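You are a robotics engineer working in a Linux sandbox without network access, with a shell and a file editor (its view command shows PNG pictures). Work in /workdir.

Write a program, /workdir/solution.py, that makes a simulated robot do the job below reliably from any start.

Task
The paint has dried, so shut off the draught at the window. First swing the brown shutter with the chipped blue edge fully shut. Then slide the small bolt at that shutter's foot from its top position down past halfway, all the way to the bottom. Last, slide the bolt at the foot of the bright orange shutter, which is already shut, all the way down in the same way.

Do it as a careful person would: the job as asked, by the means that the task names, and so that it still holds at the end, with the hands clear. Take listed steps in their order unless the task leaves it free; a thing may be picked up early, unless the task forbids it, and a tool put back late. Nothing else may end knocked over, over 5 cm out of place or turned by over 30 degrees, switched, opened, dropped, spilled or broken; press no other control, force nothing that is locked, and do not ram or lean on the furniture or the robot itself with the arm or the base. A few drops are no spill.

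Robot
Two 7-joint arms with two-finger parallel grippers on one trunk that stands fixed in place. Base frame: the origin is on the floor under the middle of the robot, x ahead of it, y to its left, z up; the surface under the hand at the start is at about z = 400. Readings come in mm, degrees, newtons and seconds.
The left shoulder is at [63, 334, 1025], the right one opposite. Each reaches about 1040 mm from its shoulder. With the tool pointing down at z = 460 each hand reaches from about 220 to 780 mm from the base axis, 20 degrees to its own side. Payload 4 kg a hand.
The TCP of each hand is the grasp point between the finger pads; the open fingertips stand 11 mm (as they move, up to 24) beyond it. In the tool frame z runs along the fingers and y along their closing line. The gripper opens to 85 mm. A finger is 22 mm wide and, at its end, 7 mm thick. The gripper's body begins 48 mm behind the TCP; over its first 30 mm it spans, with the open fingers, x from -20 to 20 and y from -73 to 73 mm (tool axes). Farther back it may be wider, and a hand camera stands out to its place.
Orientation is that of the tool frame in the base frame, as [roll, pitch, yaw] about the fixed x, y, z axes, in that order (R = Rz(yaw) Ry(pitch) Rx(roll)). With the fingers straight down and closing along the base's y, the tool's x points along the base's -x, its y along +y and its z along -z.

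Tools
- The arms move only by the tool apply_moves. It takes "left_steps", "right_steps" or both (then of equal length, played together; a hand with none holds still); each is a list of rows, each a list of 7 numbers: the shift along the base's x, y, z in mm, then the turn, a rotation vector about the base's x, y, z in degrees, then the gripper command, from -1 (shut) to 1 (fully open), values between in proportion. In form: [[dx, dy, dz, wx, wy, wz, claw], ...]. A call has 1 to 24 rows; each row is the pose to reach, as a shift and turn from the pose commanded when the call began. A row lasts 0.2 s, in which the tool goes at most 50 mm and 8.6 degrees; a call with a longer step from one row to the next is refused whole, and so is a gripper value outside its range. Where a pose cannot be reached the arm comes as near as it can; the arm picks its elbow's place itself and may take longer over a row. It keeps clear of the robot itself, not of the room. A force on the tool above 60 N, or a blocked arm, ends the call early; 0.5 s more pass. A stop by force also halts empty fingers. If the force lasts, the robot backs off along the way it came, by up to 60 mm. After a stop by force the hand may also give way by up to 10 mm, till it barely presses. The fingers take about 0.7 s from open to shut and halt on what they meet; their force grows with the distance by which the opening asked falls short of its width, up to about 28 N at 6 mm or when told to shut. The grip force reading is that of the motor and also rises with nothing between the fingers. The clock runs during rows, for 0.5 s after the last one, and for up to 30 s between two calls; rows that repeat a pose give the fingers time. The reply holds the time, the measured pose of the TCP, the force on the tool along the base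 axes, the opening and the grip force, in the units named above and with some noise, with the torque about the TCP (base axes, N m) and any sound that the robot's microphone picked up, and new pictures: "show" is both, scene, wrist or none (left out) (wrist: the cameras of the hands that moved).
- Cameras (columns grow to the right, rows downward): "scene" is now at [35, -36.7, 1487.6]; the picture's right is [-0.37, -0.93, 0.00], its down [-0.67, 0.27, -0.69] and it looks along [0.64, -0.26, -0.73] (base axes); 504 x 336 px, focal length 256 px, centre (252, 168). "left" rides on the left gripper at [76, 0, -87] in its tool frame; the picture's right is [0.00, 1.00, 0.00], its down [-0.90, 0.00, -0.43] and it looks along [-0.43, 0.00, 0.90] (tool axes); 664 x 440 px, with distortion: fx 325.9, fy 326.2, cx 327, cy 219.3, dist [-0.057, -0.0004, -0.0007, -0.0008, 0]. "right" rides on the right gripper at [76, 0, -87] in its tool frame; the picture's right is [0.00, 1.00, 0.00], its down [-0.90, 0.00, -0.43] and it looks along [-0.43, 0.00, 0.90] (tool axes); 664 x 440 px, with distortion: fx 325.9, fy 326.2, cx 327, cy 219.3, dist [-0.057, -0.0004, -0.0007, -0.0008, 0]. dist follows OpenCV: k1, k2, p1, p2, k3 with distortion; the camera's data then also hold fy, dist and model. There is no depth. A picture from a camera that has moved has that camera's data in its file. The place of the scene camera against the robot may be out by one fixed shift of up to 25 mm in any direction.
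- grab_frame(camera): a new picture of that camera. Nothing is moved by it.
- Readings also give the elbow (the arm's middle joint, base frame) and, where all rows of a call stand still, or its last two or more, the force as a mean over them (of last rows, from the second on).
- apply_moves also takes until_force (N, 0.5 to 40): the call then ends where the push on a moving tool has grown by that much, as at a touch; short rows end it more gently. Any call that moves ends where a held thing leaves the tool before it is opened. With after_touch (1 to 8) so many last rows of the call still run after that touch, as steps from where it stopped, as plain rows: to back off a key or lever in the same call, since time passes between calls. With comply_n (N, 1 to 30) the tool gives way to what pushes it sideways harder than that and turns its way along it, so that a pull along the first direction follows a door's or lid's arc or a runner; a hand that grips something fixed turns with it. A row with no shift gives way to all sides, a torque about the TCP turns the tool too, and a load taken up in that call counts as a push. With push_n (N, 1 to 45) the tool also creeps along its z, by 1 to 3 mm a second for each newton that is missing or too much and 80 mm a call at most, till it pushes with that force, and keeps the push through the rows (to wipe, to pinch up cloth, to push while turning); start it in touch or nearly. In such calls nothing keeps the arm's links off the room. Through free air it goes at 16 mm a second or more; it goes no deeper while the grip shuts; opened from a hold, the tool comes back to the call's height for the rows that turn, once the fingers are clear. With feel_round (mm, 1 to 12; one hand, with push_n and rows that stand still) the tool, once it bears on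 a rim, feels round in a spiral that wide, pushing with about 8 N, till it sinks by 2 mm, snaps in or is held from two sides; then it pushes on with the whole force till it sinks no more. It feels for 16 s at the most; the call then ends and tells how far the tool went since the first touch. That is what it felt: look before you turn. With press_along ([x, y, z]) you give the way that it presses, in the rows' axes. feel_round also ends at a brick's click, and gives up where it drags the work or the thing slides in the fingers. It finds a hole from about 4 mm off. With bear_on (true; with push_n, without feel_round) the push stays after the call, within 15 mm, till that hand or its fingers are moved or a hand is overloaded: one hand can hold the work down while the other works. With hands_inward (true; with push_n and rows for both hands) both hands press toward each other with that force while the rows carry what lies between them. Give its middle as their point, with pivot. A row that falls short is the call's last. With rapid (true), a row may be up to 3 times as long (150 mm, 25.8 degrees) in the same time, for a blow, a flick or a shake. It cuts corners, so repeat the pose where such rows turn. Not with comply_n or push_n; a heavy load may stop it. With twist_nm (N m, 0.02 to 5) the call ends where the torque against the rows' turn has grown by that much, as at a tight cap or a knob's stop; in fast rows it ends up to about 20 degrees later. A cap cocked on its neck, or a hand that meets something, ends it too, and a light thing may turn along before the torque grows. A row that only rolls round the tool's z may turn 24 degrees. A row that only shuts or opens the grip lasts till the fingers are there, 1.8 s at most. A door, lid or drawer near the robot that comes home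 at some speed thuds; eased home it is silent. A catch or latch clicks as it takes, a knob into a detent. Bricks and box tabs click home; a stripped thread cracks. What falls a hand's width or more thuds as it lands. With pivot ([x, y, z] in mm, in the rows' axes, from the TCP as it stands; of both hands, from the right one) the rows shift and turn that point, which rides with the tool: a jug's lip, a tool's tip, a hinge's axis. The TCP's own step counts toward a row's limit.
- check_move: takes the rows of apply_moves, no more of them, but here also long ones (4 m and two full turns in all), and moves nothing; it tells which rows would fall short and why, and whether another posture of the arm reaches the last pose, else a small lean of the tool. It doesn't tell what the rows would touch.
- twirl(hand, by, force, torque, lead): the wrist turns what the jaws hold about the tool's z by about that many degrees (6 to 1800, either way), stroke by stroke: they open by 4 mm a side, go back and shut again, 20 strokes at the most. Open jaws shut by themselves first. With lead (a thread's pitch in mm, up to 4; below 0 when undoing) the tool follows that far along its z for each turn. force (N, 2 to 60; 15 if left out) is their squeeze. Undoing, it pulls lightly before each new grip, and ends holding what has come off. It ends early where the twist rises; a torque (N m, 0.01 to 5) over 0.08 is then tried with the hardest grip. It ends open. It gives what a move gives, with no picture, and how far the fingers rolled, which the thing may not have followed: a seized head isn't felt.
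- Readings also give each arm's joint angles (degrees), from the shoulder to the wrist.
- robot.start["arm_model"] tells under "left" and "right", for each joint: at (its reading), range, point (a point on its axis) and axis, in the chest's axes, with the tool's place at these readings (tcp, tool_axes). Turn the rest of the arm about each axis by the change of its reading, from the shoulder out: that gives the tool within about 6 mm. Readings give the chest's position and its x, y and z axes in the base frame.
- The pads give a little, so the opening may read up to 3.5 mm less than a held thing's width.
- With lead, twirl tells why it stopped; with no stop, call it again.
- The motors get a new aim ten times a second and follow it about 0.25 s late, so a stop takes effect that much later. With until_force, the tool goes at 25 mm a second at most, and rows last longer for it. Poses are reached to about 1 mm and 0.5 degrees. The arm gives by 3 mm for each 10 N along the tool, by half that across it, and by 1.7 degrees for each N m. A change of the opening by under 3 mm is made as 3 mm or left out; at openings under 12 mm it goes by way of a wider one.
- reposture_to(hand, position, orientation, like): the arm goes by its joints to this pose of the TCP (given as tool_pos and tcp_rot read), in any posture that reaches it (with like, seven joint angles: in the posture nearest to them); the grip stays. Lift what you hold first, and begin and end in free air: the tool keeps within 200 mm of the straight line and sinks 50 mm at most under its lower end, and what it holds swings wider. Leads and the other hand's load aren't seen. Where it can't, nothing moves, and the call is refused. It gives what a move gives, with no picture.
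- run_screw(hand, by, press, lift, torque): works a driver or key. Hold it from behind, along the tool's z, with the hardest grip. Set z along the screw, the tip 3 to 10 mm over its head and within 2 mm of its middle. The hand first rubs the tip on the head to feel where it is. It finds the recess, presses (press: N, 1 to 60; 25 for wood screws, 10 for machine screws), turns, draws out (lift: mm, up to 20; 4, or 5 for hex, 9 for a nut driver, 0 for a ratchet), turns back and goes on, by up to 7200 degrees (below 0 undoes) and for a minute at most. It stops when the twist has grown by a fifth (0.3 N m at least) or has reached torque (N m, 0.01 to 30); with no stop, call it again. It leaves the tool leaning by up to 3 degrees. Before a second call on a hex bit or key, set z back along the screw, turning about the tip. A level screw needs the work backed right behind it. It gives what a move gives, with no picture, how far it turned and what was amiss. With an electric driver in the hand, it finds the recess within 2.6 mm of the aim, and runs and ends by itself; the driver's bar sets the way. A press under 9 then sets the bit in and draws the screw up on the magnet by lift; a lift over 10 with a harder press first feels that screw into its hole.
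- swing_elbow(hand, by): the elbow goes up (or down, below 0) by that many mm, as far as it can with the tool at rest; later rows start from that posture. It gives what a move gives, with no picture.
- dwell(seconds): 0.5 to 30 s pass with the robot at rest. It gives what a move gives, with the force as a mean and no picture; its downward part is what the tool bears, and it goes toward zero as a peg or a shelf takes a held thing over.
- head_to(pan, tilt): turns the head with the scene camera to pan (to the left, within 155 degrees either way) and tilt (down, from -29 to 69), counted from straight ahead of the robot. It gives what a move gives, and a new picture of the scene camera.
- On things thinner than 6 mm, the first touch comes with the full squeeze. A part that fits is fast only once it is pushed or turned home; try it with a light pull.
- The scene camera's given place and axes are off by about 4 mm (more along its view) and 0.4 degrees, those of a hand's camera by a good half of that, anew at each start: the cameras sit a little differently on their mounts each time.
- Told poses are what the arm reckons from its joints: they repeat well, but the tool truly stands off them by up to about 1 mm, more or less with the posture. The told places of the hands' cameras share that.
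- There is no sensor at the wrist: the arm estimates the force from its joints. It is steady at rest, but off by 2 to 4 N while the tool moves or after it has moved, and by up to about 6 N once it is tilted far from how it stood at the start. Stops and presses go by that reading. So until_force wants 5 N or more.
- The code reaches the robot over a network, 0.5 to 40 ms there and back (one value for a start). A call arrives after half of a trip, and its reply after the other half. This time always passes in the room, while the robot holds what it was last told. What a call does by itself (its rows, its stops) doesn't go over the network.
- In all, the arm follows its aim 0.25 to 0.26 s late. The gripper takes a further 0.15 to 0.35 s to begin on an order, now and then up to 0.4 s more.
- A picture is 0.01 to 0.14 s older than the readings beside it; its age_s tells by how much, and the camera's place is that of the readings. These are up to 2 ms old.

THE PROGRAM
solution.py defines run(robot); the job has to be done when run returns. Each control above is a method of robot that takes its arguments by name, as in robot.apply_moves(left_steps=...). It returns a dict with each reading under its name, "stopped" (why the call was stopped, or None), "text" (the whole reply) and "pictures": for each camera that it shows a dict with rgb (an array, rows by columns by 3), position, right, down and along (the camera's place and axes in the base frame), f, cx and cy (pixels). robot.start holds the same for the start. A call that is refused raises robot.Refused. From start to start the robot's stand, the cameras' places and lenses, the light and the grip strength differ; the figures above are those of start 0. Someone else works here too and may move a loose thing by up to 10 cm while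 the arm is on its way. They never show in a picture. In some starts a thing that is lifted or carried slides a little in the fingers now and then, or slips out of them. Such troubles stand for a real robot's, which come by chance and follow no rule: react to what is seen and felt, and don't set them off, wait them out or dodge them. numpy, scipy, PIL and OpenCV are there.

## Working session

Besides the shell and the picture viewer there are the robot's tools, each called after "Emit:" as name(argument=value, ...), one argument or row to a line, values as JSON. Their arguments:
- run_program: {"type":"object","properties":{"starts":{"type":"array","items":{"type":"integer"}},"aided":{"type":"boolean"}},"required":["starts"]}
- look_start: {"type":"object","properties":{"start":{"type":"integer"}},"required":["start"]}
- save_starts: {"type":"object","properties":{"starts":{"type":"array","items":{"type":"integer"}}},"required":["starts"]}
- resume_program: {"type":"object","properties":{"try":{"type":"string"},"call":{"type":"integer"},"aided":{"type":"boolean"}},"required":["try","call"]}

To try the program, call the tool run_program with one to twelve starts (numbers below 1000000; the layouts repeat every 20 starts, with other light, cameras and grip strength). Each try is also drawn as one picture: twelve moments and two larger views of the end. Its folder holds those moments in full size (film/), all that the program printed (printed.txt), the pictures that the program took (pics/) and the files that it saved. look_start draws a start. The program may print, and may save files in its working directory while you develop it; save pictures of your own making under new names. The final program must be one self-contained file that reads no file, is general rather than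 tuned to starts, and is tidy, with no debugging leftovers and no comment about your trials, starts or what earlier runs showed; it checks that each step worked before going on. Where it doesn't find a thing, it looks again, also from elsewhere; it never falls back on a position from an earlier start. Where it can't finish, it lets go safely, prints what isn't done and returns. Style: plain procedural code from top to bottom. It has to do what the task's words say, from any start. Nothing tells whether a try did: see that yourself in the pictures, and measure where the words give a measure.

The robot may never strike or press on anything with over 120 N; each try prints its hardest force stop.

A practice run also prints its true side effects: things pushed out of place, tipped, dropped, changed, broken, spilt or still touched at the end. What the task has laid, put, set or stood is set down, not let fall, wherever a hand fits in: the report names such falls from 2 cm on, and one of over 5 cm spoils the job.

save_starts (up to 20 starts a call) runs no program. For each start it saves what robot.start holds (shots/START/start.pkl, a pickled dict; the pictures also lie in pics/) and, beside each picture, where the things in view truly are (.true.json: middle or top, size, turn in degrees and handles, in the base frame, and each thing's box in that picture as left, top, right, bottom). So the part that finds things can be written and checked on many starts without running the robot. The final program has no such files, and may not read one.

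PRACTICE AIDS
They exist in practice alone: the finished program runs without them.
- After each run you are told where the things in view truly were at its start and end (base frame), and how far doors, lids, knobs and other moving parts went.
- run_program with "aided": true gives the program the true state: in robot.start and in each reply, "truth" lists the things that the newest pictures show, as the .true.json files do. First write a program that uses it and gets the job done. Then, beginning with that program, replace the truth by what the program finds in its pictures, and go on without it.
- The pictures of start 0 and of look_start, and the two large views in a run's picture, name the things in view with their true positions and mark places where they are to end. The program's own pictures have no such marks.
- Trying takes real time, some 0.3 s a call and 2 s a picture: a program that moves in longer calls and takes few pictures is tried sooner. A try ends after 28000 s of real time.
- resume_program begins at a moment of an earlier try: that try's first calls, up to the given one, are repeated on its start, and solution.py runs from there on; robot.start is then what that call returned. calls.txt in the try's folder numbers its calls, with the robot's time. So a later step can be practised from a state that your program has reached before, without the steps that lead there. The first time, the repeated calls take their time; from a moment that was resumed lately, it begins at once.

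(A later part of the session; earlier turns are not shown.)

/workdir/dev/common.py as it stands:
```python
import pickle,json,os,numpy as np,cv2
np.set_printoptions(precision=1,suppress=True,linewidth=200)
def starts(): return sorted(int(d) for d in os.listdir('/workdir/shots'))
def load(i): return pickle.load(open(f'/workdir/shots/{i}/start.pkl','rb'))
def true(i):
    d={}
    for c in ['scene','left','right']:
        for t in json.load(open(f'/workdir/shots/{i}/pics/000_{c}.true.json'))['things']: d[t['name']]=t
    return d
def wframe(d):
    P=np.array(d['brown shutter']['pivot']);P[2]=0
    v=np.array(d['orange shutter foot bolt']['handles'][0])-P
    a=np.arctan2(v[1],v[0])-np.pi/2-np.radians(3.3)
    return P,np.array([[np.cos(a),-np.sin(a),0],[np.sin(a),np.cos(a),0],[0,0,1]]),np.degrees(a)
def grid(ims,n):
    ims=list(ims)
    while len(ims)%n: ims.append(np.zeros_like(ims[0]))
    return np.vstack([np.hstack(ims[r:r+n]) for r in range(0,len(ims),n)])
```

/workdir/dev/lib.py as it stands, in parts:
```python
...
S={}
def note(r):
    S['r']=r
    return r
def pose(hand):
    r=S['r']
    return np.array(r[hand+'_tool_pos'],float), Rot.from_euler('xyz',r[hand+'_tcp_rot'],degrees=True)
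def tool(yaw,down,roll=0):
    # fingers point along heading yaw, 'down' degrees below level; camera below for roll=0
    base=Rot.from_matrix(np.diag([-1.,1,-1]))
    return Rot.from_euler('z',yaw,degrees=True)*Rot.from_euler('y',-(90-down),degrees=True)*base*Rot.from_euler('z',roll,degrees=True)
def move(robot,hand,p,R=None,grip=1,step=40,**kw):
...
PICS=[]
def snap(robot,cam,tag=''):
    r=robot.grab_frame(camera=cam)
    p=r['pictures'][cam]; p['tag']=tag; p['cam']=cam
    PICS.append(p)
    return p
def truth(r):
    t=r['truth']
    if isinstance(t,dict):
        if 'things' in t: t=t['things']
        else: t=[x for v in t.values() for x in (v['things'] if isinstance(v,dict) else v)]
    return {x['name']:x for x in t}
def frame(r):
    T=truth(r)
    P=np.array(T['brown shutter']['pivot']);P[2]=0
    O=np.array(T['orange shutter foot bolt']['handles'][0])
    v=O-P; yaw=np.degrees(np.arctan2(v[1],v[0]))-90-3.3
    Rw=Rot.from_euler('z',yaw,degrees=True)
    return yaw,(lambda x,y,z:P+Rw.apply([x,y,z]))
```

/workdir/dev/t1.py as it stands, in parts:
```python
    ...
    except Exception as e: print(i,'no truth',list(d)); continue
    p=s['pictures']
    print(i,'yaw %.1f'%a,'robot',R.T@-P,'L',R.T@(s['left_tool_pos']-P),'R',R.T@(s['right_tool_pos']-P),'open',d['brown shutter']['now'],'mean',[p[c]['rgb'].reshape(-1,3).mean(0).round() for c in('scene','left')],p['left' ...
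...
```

View /workdir/m0.png

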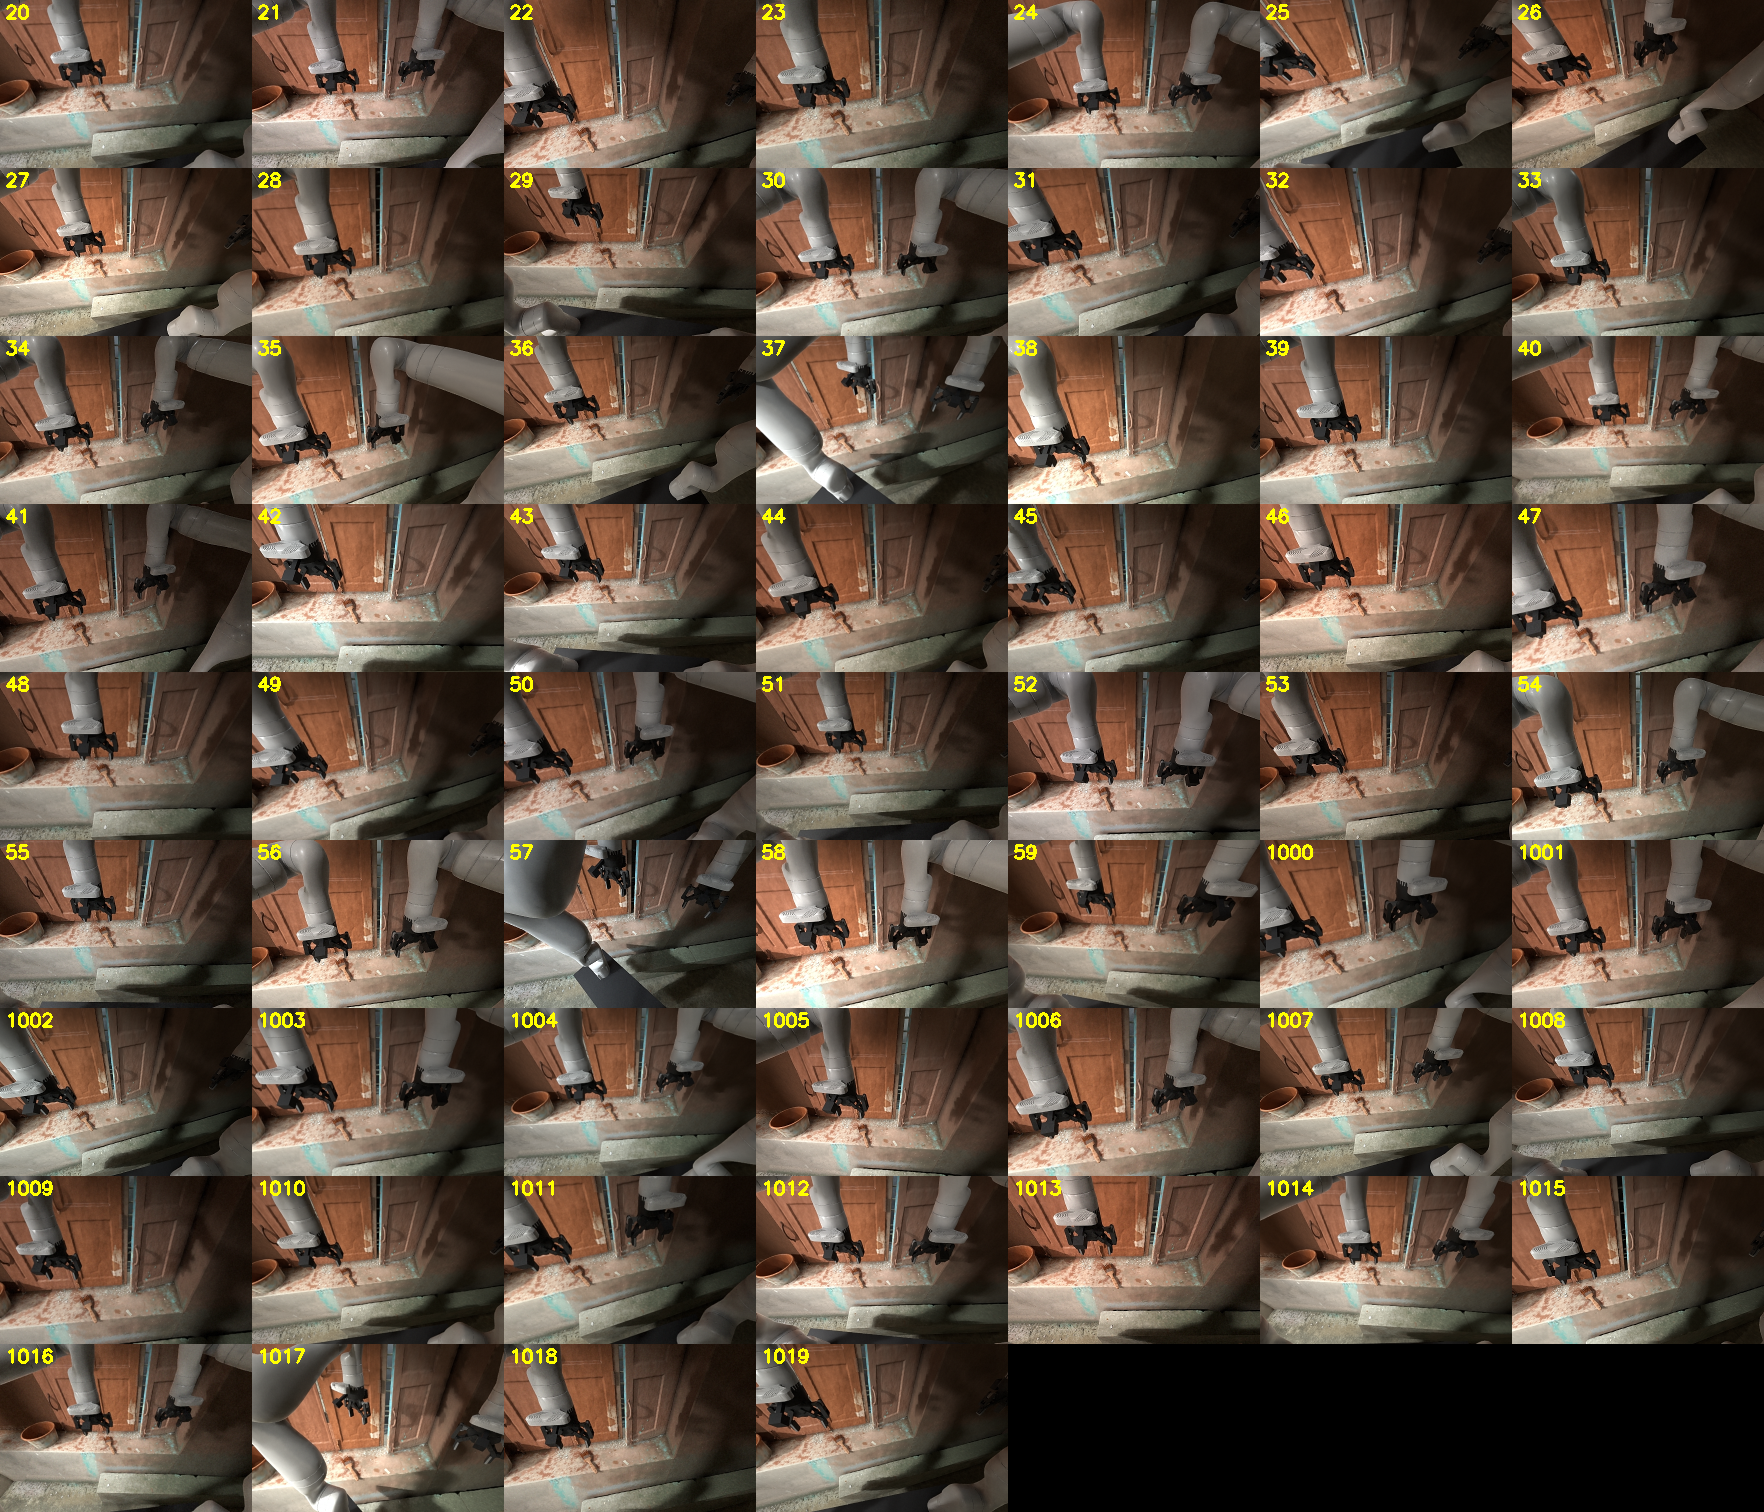

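```bash
cd /workdir/dev; cat >> common.py <<'EOF'
def project(pic,pts):
    d=np.asarray(pts,float)-pic['position']
    z=d@pic['along']; x=d@pic['right']/z; y=d@pic['down']/z
    k=pic.get('dist',[0,0,0,0,0]); r2=x*x+y*y; s=1+k[0]*r2+k[1]*r2*r2
    xd=x*s+2*k[2]*x*y+k[3]*(r2+2*x*x); yd=y*s+k[2]*(r2+2*y*y)+2*k[3]*x*y
    return np.stack([pic['cx']+pic['f']*xd,pic['cy']+pic.get('fy',pic['f'])*yd],-1)
EOF
cat > t2.py <<'EOF'
from common import *
np.set_printoptions(precision=2,suppress=True,linewidth=200)
regs={'orange':(-10,(520,720),(750,830)),'left':(-10,(850,1050),(750,830)),'sill':None}
res={}
ims=[]
for i in starts():
    s=load(i); P,R,a=wframe(true(i))
    for c in ('scene','left'):
        pic=s['pictures'][c]; L=np.log(cv2.GaussianBlur(pic['rgb'].astype('f4'),(0,0),1.5)+4)
        for n,(x,ys,zs) in [(k,v) for k,v in regs.items() if v]:
            g=np.stack(np.meshgrid([x],np.linspace(*ys,15),np.linspace(*zs,8)),-1).reshape(-1,3)@R.T+P
            uv=project(pic,g).round().astype(int); ok=(uv>=0).all(1)&(uv<L.shape[1::-1]).all(1)
            v=L[uv[ok,1],uv[ok,0]]
            v=v[(v[:,0]-v[:,2]>.4)&(v[:,0]>np.log(60))]
            if len(v)>20: res.setdefault((c,n),[]).append([np.median(v[:,0]-v[:,2]),np.median(v[:,1]-v[:,2]),np.median(v[:,0]-v[:,1]),np.exp(np.median(v[:,0]))])
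        if i in (0,17,57,1017,37,24,51,42):
            ch=L[...,0]+L[...,1]-2*L[...,2]
            im=cv2.applyColorMap(np.clip(ch*120,0,255).astype('u1'),cv2.COLORMAP_JET)
            if c=='left': im=cv2.resize(im[::-1,::-1],(504,336))
            cv2.putText(im,str(i),(5,18),0,0.6,(255,255,255),2); ims.append(im)
for k,v in res.items(): print(k,len(v),'\n',np.percentile(v,[0,5,50,95,100],axis=0).T)
cv2.imwrite('/workdir/m0.png',grid(ims,4))
EOF
python3 t2.py
```

```text
('scene', 'orange') 80 
 [[  0.71   0.8    0.84   0.92   0.96]
 [  0.33   0.34   0.38   0.41   0.44]
 [  0.38   0.44   0.47   0.51   0.54]
 [131.95 138.68 158.04 184.02 205.59]]
('scene', 'left') 79 
 [[  0.55   0.61   0.68   0.76   0.8 ]
 [  0.22   0.23   0.27   0.3    0.31]
 [  0.32   0.37   0.41   0.46   0.49]
 [100.67 128.49 159.59 193.69 216.48]]
('left', 'orange') 80 
 [[  0.79   0.82   0.87   0.95   1.02]
 [  0.33   0.36   0.39   0.43   0.45]
 [  0.43   0.45   0.48   0.53   0.61]
 [131.43 137.65 158.63 178.21 197.78]]
('left', 'left') 78 
 [[  0.59   0.63   0.7    0.79   0.87]
 [  0.22   0.24   0.28   0.31   0.34]
 [  0.36   0.39   0.42   0.47   0.56]
 [122.28 140.31 163.94 183.05 205.35]]
```

View /workdir/m0.png

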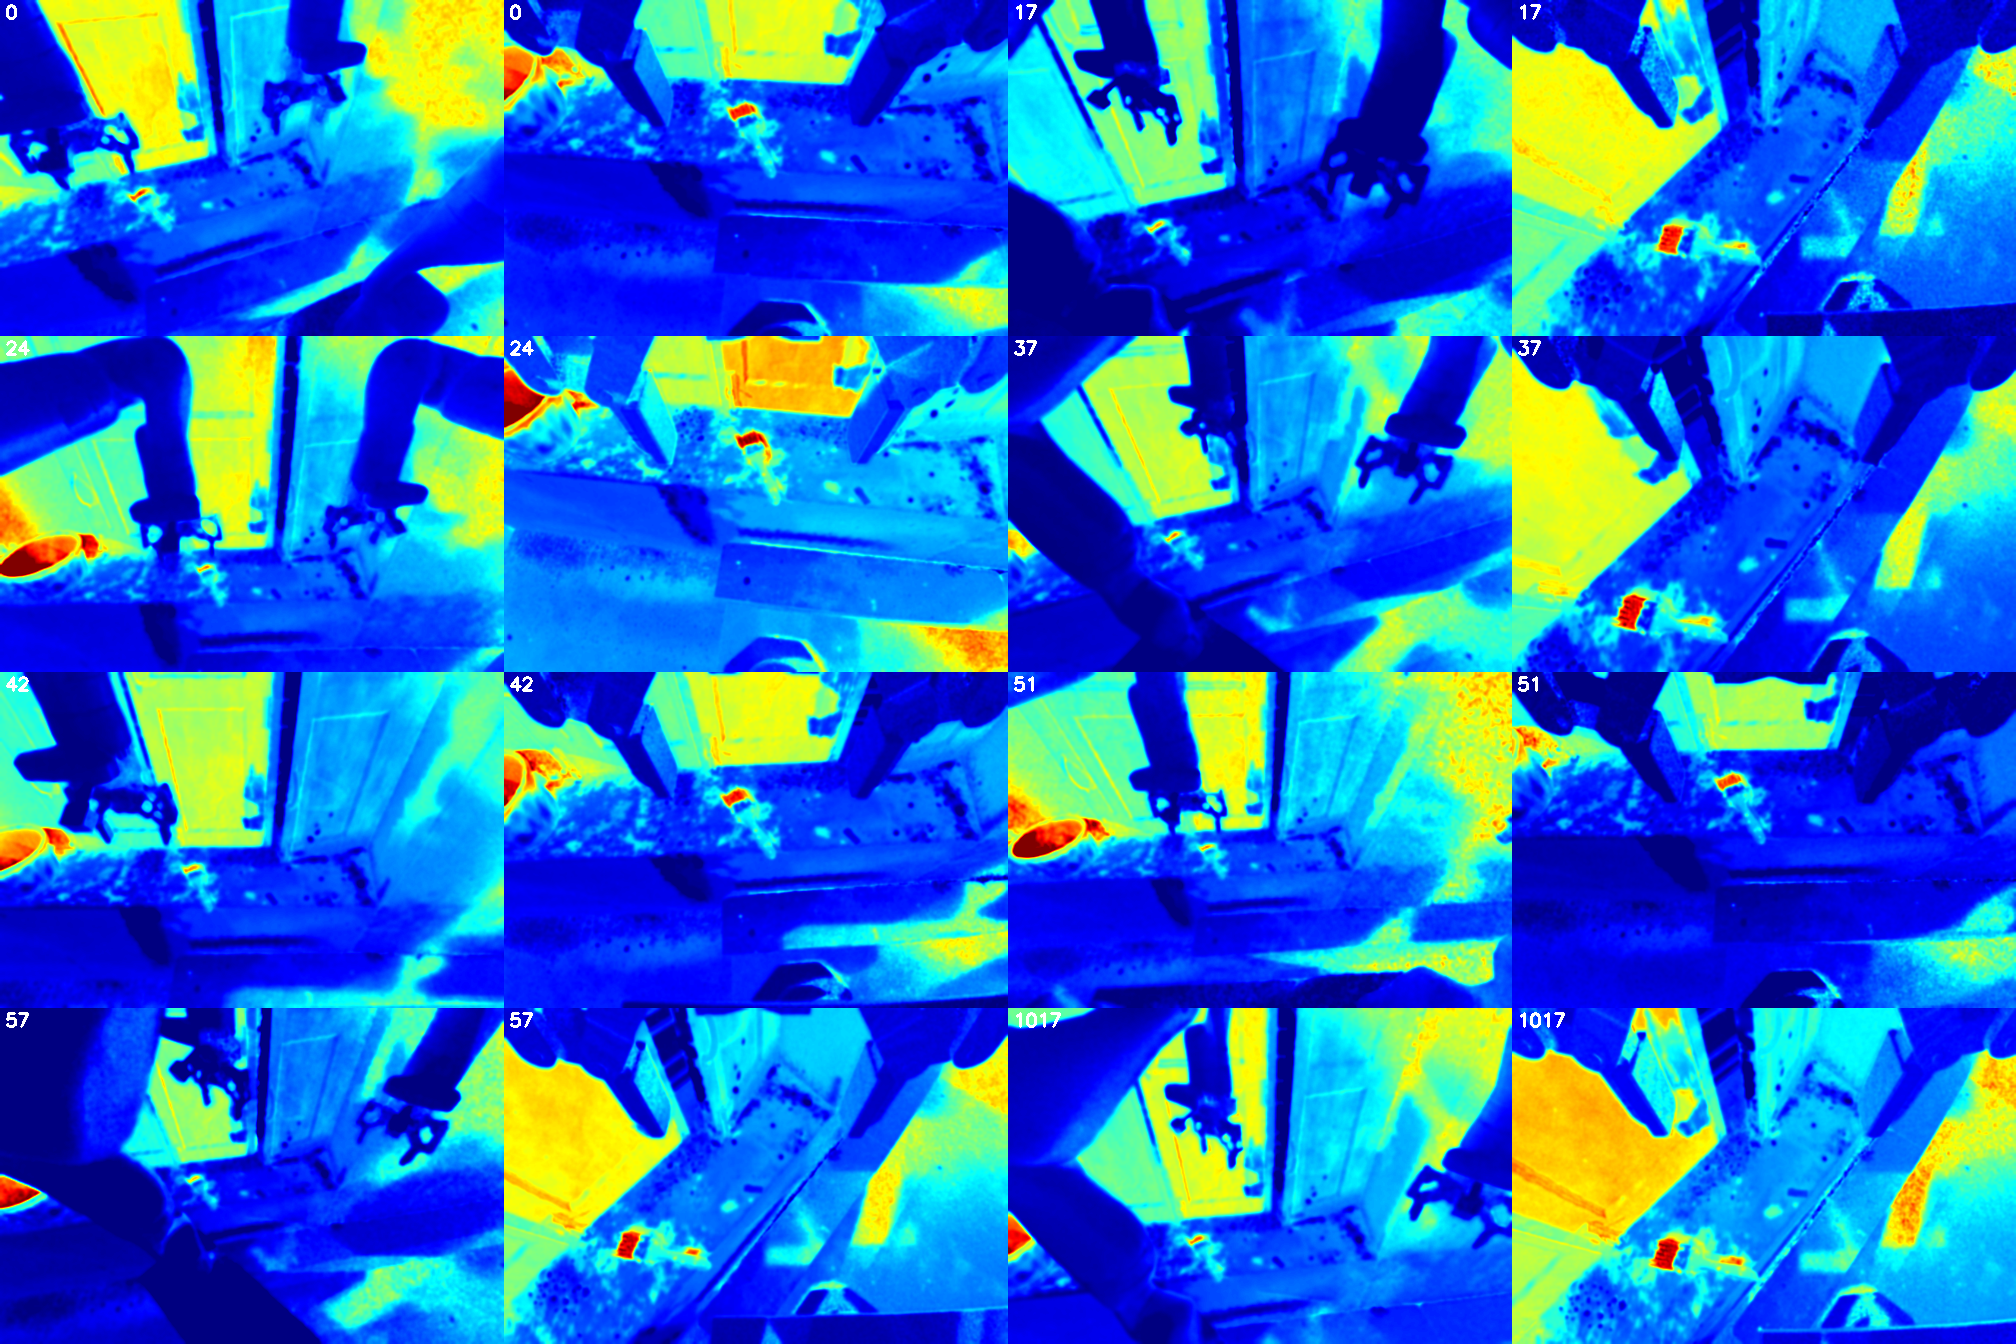

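```bash
cd /workdir; cat > dev/e3.py <<'EOF'
import cv2
def rays(pic):
    h,w=pic['rgb'].shape[:2]
    u,v=np.meshgrid(np.arange(w),np.arange(h))
    x=(u-pic['cx'])/pic['f'];y=(v-pic['cy'])/pic['f']
    return x[...,None]*pic['right']+y[...,None]*pic['down']+pic['along']
def run(robot):
    note(robot.start)
    yaw,W=frame(robot.start)
    Rw=Rot.from_euler('z',yaw,degrees=True)
    best=None
    for hand in('left','right'):
        pic=robot.start['pictures'][hand]
        L=np.log(cv2.GaussianBlur(pic['rgb'].astype('f4'),(0,0),2)+4)
        m=((L[...,1]-L[...,2]>.3)&(L[...,0]-L[...,1]>.35)&(L[...,0]>np.log(100))).astype('u1')
        m=cv2.morphologyEx(m,cv2.MORPH_OPEN,np.ones((25,25)))>0
        if m.any():
            d=rays(pic)[m].mean(0); print(hand,m.sum(),np.degrees(np.arctan2(d[1],d[0])),yaw)
            if best is None or m.sum()>best[0]: best=(m.sum(),hand,np.degrees(np.arctan2(d[1],d[0])))
    _,hand,h=best
    def views(hand,p,R,offs,tag,grip=1):
        for o in offs:
            move(robot,hand,p+o,R,grip=grip); snap(robot,hand,tag)
    p,_=pose(hand); Rh=Rot.from_euler('z',h,degrees=True)
    views(hand,p-[0,0,80],tool(h,58),Rh.apply([[0,0,0],[0,50,0],[0,0,60]]),'first')
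    views('left',W(-400,620,1050),tool(yaw,52),Rw.apply([[0,0,0],[0,60,0],[0,0,60]]),'second')
    hand='left' if W(0,356,0)[1]>0 else 'right'
    R=tool(yaw,55); tipv=R.apply([0,0,24])
    move(robot,hand,W(-380,300,1050),R,grip=-1)
    move(robot,hand,W(-130,280,870)-tipv,R,grip=-1)
    move(robot,hand,W(-30,280,870)-tipv,R,grip=-1,step=5,until_force=8)
    move(robot,hand,W(0,280,870)-tipv,R,grip=-1,step=1.5,until_force=10)
    print(S['r']['text'])
    move(robot,hand,W(-115,300,900),R,grip=-1)
    offs=Rw.apply([[0,-70,0],[-20,0,30],[0,70,0]])
    views(hand,W(-115,356,895),tool(yaw,52),offs,'brown')
    move(robot,hand,W(-380,300,1050),R)
    move(robot,'left',W(-300,700,1000),R)
    views('left',W(-115,774,895),tool(yaw,52),offs,'orange')
    pickle.dump((PICS,truth(robot.start)),open('pics.pkl','wb'))
EOF
cat dev/lib.py dev/e3.py > solution.py
```

```text
(no output)
```

Emit:
run_program(
  starts=[1,2,4,5,17,21,24,37,57,42,1009,1016],
  aided=true,
)

```text
start 1: the program ran to its end; ended at 34 s after 31 calls; force stops 0; side effects: none; picture: runs/008_start1/film.png
truly, at the start (base frame, mm): brown shutter middle [716.0, -385.0, 1291.0], turned to 14.3 degrees (shut 0.0, open 72.0); brown shutter foot bolt middle [663.0, -213.0, 803.0], slid to 0.0 (shut 25.0, open 0.0); orange shutter foot bolt middle [795.0, 211.0, 803.0], slid to 0.0 (shut 25.0, open 0.0)
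truly, at the end (base frame, mm): brown shutter middle [760.0, -385.0, 1291.0], turned to -0.0 degrees (shut 0.0, open 72.0); brown shutter foot bolt middle [752.0, -205.0, 803.0], slid to 0.0 (shut 25.0, open 0.0); orange shutter foot bolt middle [795.0, 211.0, 803.0], slid to 0.0 (shut 25.0, open 0.0); plaster chip middle [723.0, 304.0, 725.0], turned 44.0 degrees; plaster chip middle [701.0, 299.0, 725.0], turned 4.0 degrees; plaster chip middle [722.0, 304.0, 722.0], turned -26.0 degrees; plaster chip middle [699.0, 298.0, 722.0], turned -66.0 degrees; plaster chip middle [726.0, 316.0, 722.0], turned -96.0 degrees; plaster chip middle [742.0, 282.0, 721.0], turned -25.0 degrees; plaster chip middle [748.0, 300.0, 722.0], turned -96.0 degrees; plaster chip middle [705.0, 327.0, 722.0], turned -76.0 degrees; plaster chip middle [726.0, 343.0, 725.0], turned 74.0 degrees; plaster chip middle [748.0, 329.0, 722.0], turned 14.0 degrees; plaster chip middle [725.0, 343.0, 722.0], turned 4.0 degrees; plaster chip middle [767.0, 304.0, 721.0], turned 12.0 degrees; plaster chip middle [770.0, 284.0, 722.0], turned -86.0 degrees
truly, parts that move: brown shutter turns from 0 (shut) to 72 (open) degrees: 14.3 at the start, -0 to 14.3 on the way, -0 at the end; brown shutter foot bolt slides from 25 (shut) to 0 (open) mm: 0 at the start, 0 to 0 on the way, 0 at the end; orange shutter foot bolt slides from 25 (shut) to 0 (open) mm: 0 at the start, 0 to 0 on the way, 0 at the end; bristles turns from 0 (shut) to 28 (open) degrees: 0.2 at the start, 0.2 to 0.2 on the way, 0.2 at the end; orange shutter turns from 0 (shut) to 100 (open) degrees: 0 at the start, 0 to 0 on the way, 0 at the end
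as far along as the tool got
time: 20.4
left_tool_pos: [409.3, 97.6, 1110.2]
left_tcp_rot: [-179.9, 37.9, 174.2]
left_ft_force: [-0.2, -1.3, -1.2]
left_moment: [0.09, -0.16, 0.31]
left_grip_width: 85.2
left_grip_force: 0.1
left_joint angles: [38.9, -4.6, -12.5, 111.0, 33.4, 50.2, 117.8]
left_elbow: [36.0, 355.9, 1444.0]
right_tool_pos: [743.3, -280.7, 890.8]
right_tcp_rot: [179.9, 34.8, 173.9]
right_ft_force: [-1.9, -1.4, 2.2]
right_moment: [0.12, 0.25, 0.06]
right_grip_width: 0.0
right_grip_force: 33.2
right_joint angles: [-142.9, -53.3, -120.4, 88.5, -73.1, 37.7, -138.2]
right_elbow: [321.9, -112.9, 1271.9]
right joints allow a turn about the tool's z of: [40.0, -360.0]
chest position: [-0.1, 0.0, 1024.9]
chest axes: [[1.0, 0.0, 0.0001], [0.0, 1.0, 0.0], [-0.0001, 0.0, 1.0]]
head pan, tilt: [-13.6, 33.9]
stopped in row 16 (right hand): the force on the tool changed by as much as was asked; the commanded pose now lies on the row's line, as far along as the tool got
right to [ 658.6 -251.5  900. ] at [ 658.8 -250.6  899.3] rot err 0.3 F [-2.0, -0.4, 1.2] J [-131.9, -45.3, -119.0, 104.6, -76.2, 30.4, -132.3] elb [251.0, -95.1, 1317.0] None
right to [ 657.1 -265.4  895. ] at [ 656.9 -265.9  895.3] rot err 0.2 F [-1.3, -0.5, 2.7] J [-135.6, -42.4, -125.0, 108.6, -86.2, 23.8, -119.0] elb [255.1, -118.0, 1332.1] None
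right to [ 644.7 -193.7  925. ] at [ 645.4 -194.4  924.8] rot err 0.4 F [1.0, -3.0, 2.0] J [-118.2, -48.9, -108.1, 105.0, -76.1, 32.8, -141.0] elb [199.9, -41.2, 1297.1] None
right to [ 672.  -126.2  895. ] at [ 671.8 -125.8  894.7] rot err 0.4 F [0.0, -0.8, 2.3] J [-116.1, -57.8, -108.2, 95.8, -73.8, 35.8, -155.2] elb [206.1, -1.1, 1244.1] None
right to [ 395.1 -223.3 1050. ] at [ 394.8 -222.3 1050.3] rot err 0.6 F [-0.1, -1.6, -0.4] J [-85.6, -59.7, -41.2, 125.8, -61.2, 78.8, -133.9] elb [25.0, 34.0, 1232.8] None
left to [ 517.2  166.  1000. ] at [516.6 166.7 999.9] rot err 0.2 F [0.4, -2.8, -1.2] J [25.9, 8.7, -1.4, 117.9, 32.0, 23.6, 132.7] elb [119.0, 306.9, 1440.8] None
left to [701.6 150.2 895. ] at [702.6 149.3 895. ] rot err 0.2 F [0.9, -0.9, 0.4] J [20.6, 37.4, 2.1, 96.9, 39.0, 10.9, 130.3] elb [301.0, 244.9, 1359.2] None
left to [689.2 222.  925. ] at [688.5 221.4 926.1] rot err 0.6 F [-0.9, -0.7, -0.9] J [6.3, 31.5, -6.7, 101.9, 35.5, 10.4, 142.8] elb [278.9, 310.8, 1384.1] None
left to [716.5 289.4 895. ] at [716.9 291.2 894. ] rot err 0.5 F [0.4, -0.2, 0.1] J [-6.4, 37.3, -13.1, 98.8, 37.6, 8.5, 148.8] elb [312.1, 364.0, 1359.8] None

start 2: the program ran to its end; ended at 34 s after 31 calls; force stops 0; side effects: none; picture: runs/008_start2/film.png
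truly, at the start (base frame, mm): brown shutter middle [772.0, -274.0, 1291.0], turned to 14.3 degrees (shut 0.0, open 72.0); brown shutter foot bolt middle [691.0, -114.0, 803.0], slid to 0.0 (shut 25.0, open 0.0); orange shutter foot bolt middle [752.0, 327.0, 803.0], slid to 0.0 (shut 25.0, open 0.0); orange shutter middle [789.0, 171.0, 1292.0], turned to 0.0 degrees (shut 0.0, open 100.0)
truly, at the end (base frame, mm): brown shutter middle [815.0, -266.0, 1291.0], turned to -0.0 degrees (shut 0.0, open 72.0); brown shutter foot bolt middle [777.0, -91.0, 803.0], slid to 0.0 (shut 25.0, open 0.0); orange shutter foot bolt middle [752.0, 327.0, 803.0], slid to 0.0 (shut 25.0, open 0.0); plaster chip middle [665.0, 407.0, 725.0], turned 54.0 degrees; plaster chip middle [644.0, 398.0, 725.0], turned 14.0 degrees; plaster chip middle [664.0, 406.0, 722.0], turned -16.0 degrees; plaster chip middle [642.0, 397.0, 722.0], turned -56.0 degrees; plaster chip middle [687.0, 388.0, 721.0], turned -15.0 degrees; plaster chip middle [666.0, 419.0, 722.0], turned -86.0 degrees; plaster chip middle [690.0, 407.0, 722.0], turned -86.0 degrees; plaster chip middle [643.0, 427.0, 722.0], turned -66.0 degrees; plaster chip middle [661.0, 446.0, 725.0], turned 84.0 degrees; plaster chip middle [685.0, 435.0, 722.0], turned 24.0 degrees; plaster chip middle [660.0, 446.0, 722.0], turned 14.0 degrees; plaster chip middle [708.0, 414.0, 721.0], turned 21.0 degrees; plaster chip middle [715.0, 394.0, 722.0], turned -76.0 degrees
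truly, parts that move: brown shutter turns from 0 (shut) to 72 (open) degrees: 14.3 at the start, -0 to 14.3 on the way, -0 at the end; brown shutter foot bolt slides from 25 (shut) to 0 (open) mm: 0 at the start, 0 to 0 on the way, 0 at the end; orange shutter foot bolt slides from 25 (shut) to 0 (open) mm: 0 at the start, 0 to 0 on the way, 0 at the end; orange shutter turns from 0 (shut) to 100 (open) degrees: 0 at the start, 0 to 0 on the way, 0 at the end; bristles turns from 0 (shut) to 28 (open) degrees: 0.2 at the start, 0.2 to 0.2 on the way, 0.2 at the end
uch as was asked; the commanded pose now lies on the row's line, as far along as the tool got
time: 19.2
left_tool_pos: [389.1, 150.4, 1110.1]
left_tcp_rot: [179.9, 38.0, -176.4]
left_ft_force: [0.7, 0.9, -0.4]
left_moment: [-0.25, 0.16, -0.01]
left_grip_width: 85.3
left_grip_force: 0.1
left_joint angles: [38.2, -8.8, -12.9, 114.4, 35.0, 55.8, 109.6]
left_elbow: [12.0, 375.2, 1440.0]
right_tool_pos: [781.0, -165.6, 890.0]
right_tcp_rot: [180.0, 35.0, -176.6]
right_ft_force: [0.6, 0.2, 0.7]
right_moment: [-0.07, 0.03, 0.04]
right_grip_width: 0.0
right_grip_force: 23.4
right_joint angles: [8.3, 47.1, -13.8, 76.9, 38.9, 26.8, 138.2]
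right_elbow: [365.1, -291.0, 1311.9]
right joints allow a turn about the tool's z of: [360.0, -50.0]
chest position: [-0.0, 0.0, 1024.9]
chest axes: [[1.0, 0.0, 0.0], [0.0, 1.0, 0.0], [0.0, 0.0, 1.0]]
head pan, tilt: [-3.4, 34.0]
stopped in row 15 (right hand): the force on the tool changed by as much as was asked; the commanded pose now lies on the row's line, as far along as the tool got
right to [ 693.2 -151.4  900. ] at [ 693.6 -151.5  900.4] rot err 0.0 F [2.8, -1.4, 0.3] J [16.0, 37.0, -6.3, 94.7, 43.1, 19.4, 126.1] elb [304.1, -266.2, 1361.1] None
right to [ 694.  -165.4  895. ] at [ 694.  -165.5  895.5] rot err 0.5 F [1.7, 0.3, 0.0] J [19.8, 36.3, 1.7, 99.2, 47.6, 11.0, 120.7] elb [295.9, -251.0, 1364.2] None
right to [669.9 -96.7 925. ] at [669.8 -96.1 924.7] rot err 0.2 F [2.6, -0.8, -0.1] J [28.4, 34.1, 0.9, 96.3, 45.8, 20.2, 116.0] elb [270.0, -222.1, 1373.2] None
right to [685.6 -25.7 895. ] at [686.6 -26.5 894.7] rot err 0.3 F [1.7, -1.1, -0.4] J [35.8, 42.1, 3.4, 86.9, 43.7, 23.7, 112.9] elb [292.1, -169.2, 1337.2] None
right to [ 428.7 -167.3 1050. ] at [ 427.6 -167.3 1050.4] rot err 0.4 F [2.8, -0.3, -0.1] J [34.9, -5.3, -2.8, 121.7, 31.1, 37.4, 125.4] elb [31.0, -357.1, 1444.1] None
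left to [ 484.5  236.7 1000. ] at [484.4 236.5 999.6] rot err 0.2 F [0.2, 0.2, 0.8] J [26.1, 2.4, 3.8, 125.2, 36.5, 24.4, 124.3] elb [78.9, 326.9, 1445.0] None
left to [669.  251.8 895. ] at [669.  252.5 894.3] rot err 0.1 F [-0.3, 0.3, -0.9] J [19.9, 32.7, 11.4, 107.7, 46.3, 4.9, 119.3] elb [277.1, 258.1, 1378.0] None
left to [644.8 320.5 925. ] at [645.1 318.8 925.2] rot err 0.1 F [0.6, 1.6, -0.6] J [2.2, 26.1, -1.3, 111.8, 48.1, 6.4, 127.1] elb [245.1, 328.0, 1403.2] None
left to [660.6 391.6 895. ] at [660.6 392.6 895.1] rot err 0.1 F [0.4, -0.3, -1.2] J [-11.6, 31.5, -6.1, 110.1, 52.0, 1.1, 132.2] elb [273.0, 378.9, 1384.0] None

start 4: the program ran to its end; ended at 36 s after 31 calls; force stops 0; side effects: none; picture: runs/008_start4/film.png
truly, at the start (base frame, mm): brown shutter middle [769.0, -462.0, 1291.0], turned to 14.3 degrees (shut 0.0, open 72.0); brown shutter foot bolt middle [719.0, -290.0, 803.0], slid to 0.0 (shut 25.0, open 0.0); orange shutter foot bolt middle [857.0, 133.0, 803.0], slid to 0.0 (shut 25.0, open 0.0)
truly, at the end (base frame, mm): brown shutter middle [814.0, -462.0, 1291.0], turned to -0.0 degrees (shut 0.0, open 72.0); brown shutter foot bolt middle [808.0, -283.0, 803.0], slid to 0.0 (shut 25.0, open 0.0); orange shutter foot bolt middle [857.0, 133.0, 803.0], slid to 0.0 (shut 25.0, open 0.0); plaster chip middle [785.0, 227.0, 725.0], turned 43.0 degrees; plaster chip middle [763.0, 223.0, 725.0], turned 3.0 degrees; plaster chip middle [785.0, 227.0, 722.0], turned -27.0 degrees; plaster chip middle [761.0, 221.0, 722.0], turned -67.0 degrees; plaster chip middle [789.0, 239.0, 722.0], turned -97.0 degrees; plaster chip middle [804.0, 205.0, 721.0], turned -26.0 degrees; plaster chip middle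 [810.0, 223.0, 722.0], turned -97.0 degrees; plaster chip middle [768.0, 250.0, 722.0], turned -77.0 degrees; plaster chip middle [789.0, 266.0, 725.0], turned 73.0 degrees; plaster chip middle [810.0, 251.0, 722.0], turned 13.0 degrees; plaster chip middle [788.0, 266.0, 722.0], turned 3.0 degrees; plaster chip middle [830.0, 227.0, 721.0], turned 11.0 degrees; plaster chip middle [833.0, 206.0, 722.0], turned -87.0 degrees
truly, parts that move: brown shutter turns from 0 (shut) to 72 (open) degrees: 14.3 at the start, -0 to 14.3 on the way, -0 at the end; brown shutter foot bolt slides from 25 (shut) to 0 (open) mm: 0 at the start, 0 to 0 on the way, 0 at the end; orange shutter foot bolt slides from 25 (shut) to 0 (open) mm: 0 at the start, 0 to 0 on the way, 0 at the end; bristles turns from 0 (shut) to 28 (open) degrees: 0.2 at the start, 0.2 to 0.2 on the way, 0.2 at the end; orange shutter turns from 0 (shut) to 100 (open) degrees: 0 at the start, 0 to 0 on the way, 0 at the end
w's line, as far along as the tool got
time: 21.3
left_tool_pos: [468.6, 23.9, 1109.4]
left_tcp_rot: [-179.8, 38.1, 173.2]
left_ft_force: [-0.5, 0.2, -1.1]
left_moment: [0.24, -0.15, 0.09]
left_grip_width: 85.1
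left_grip_force: 0.0
left_joint angles: [38.7, 8.3, -15.4, 98.3, 37.8, 51.6, 115.2]
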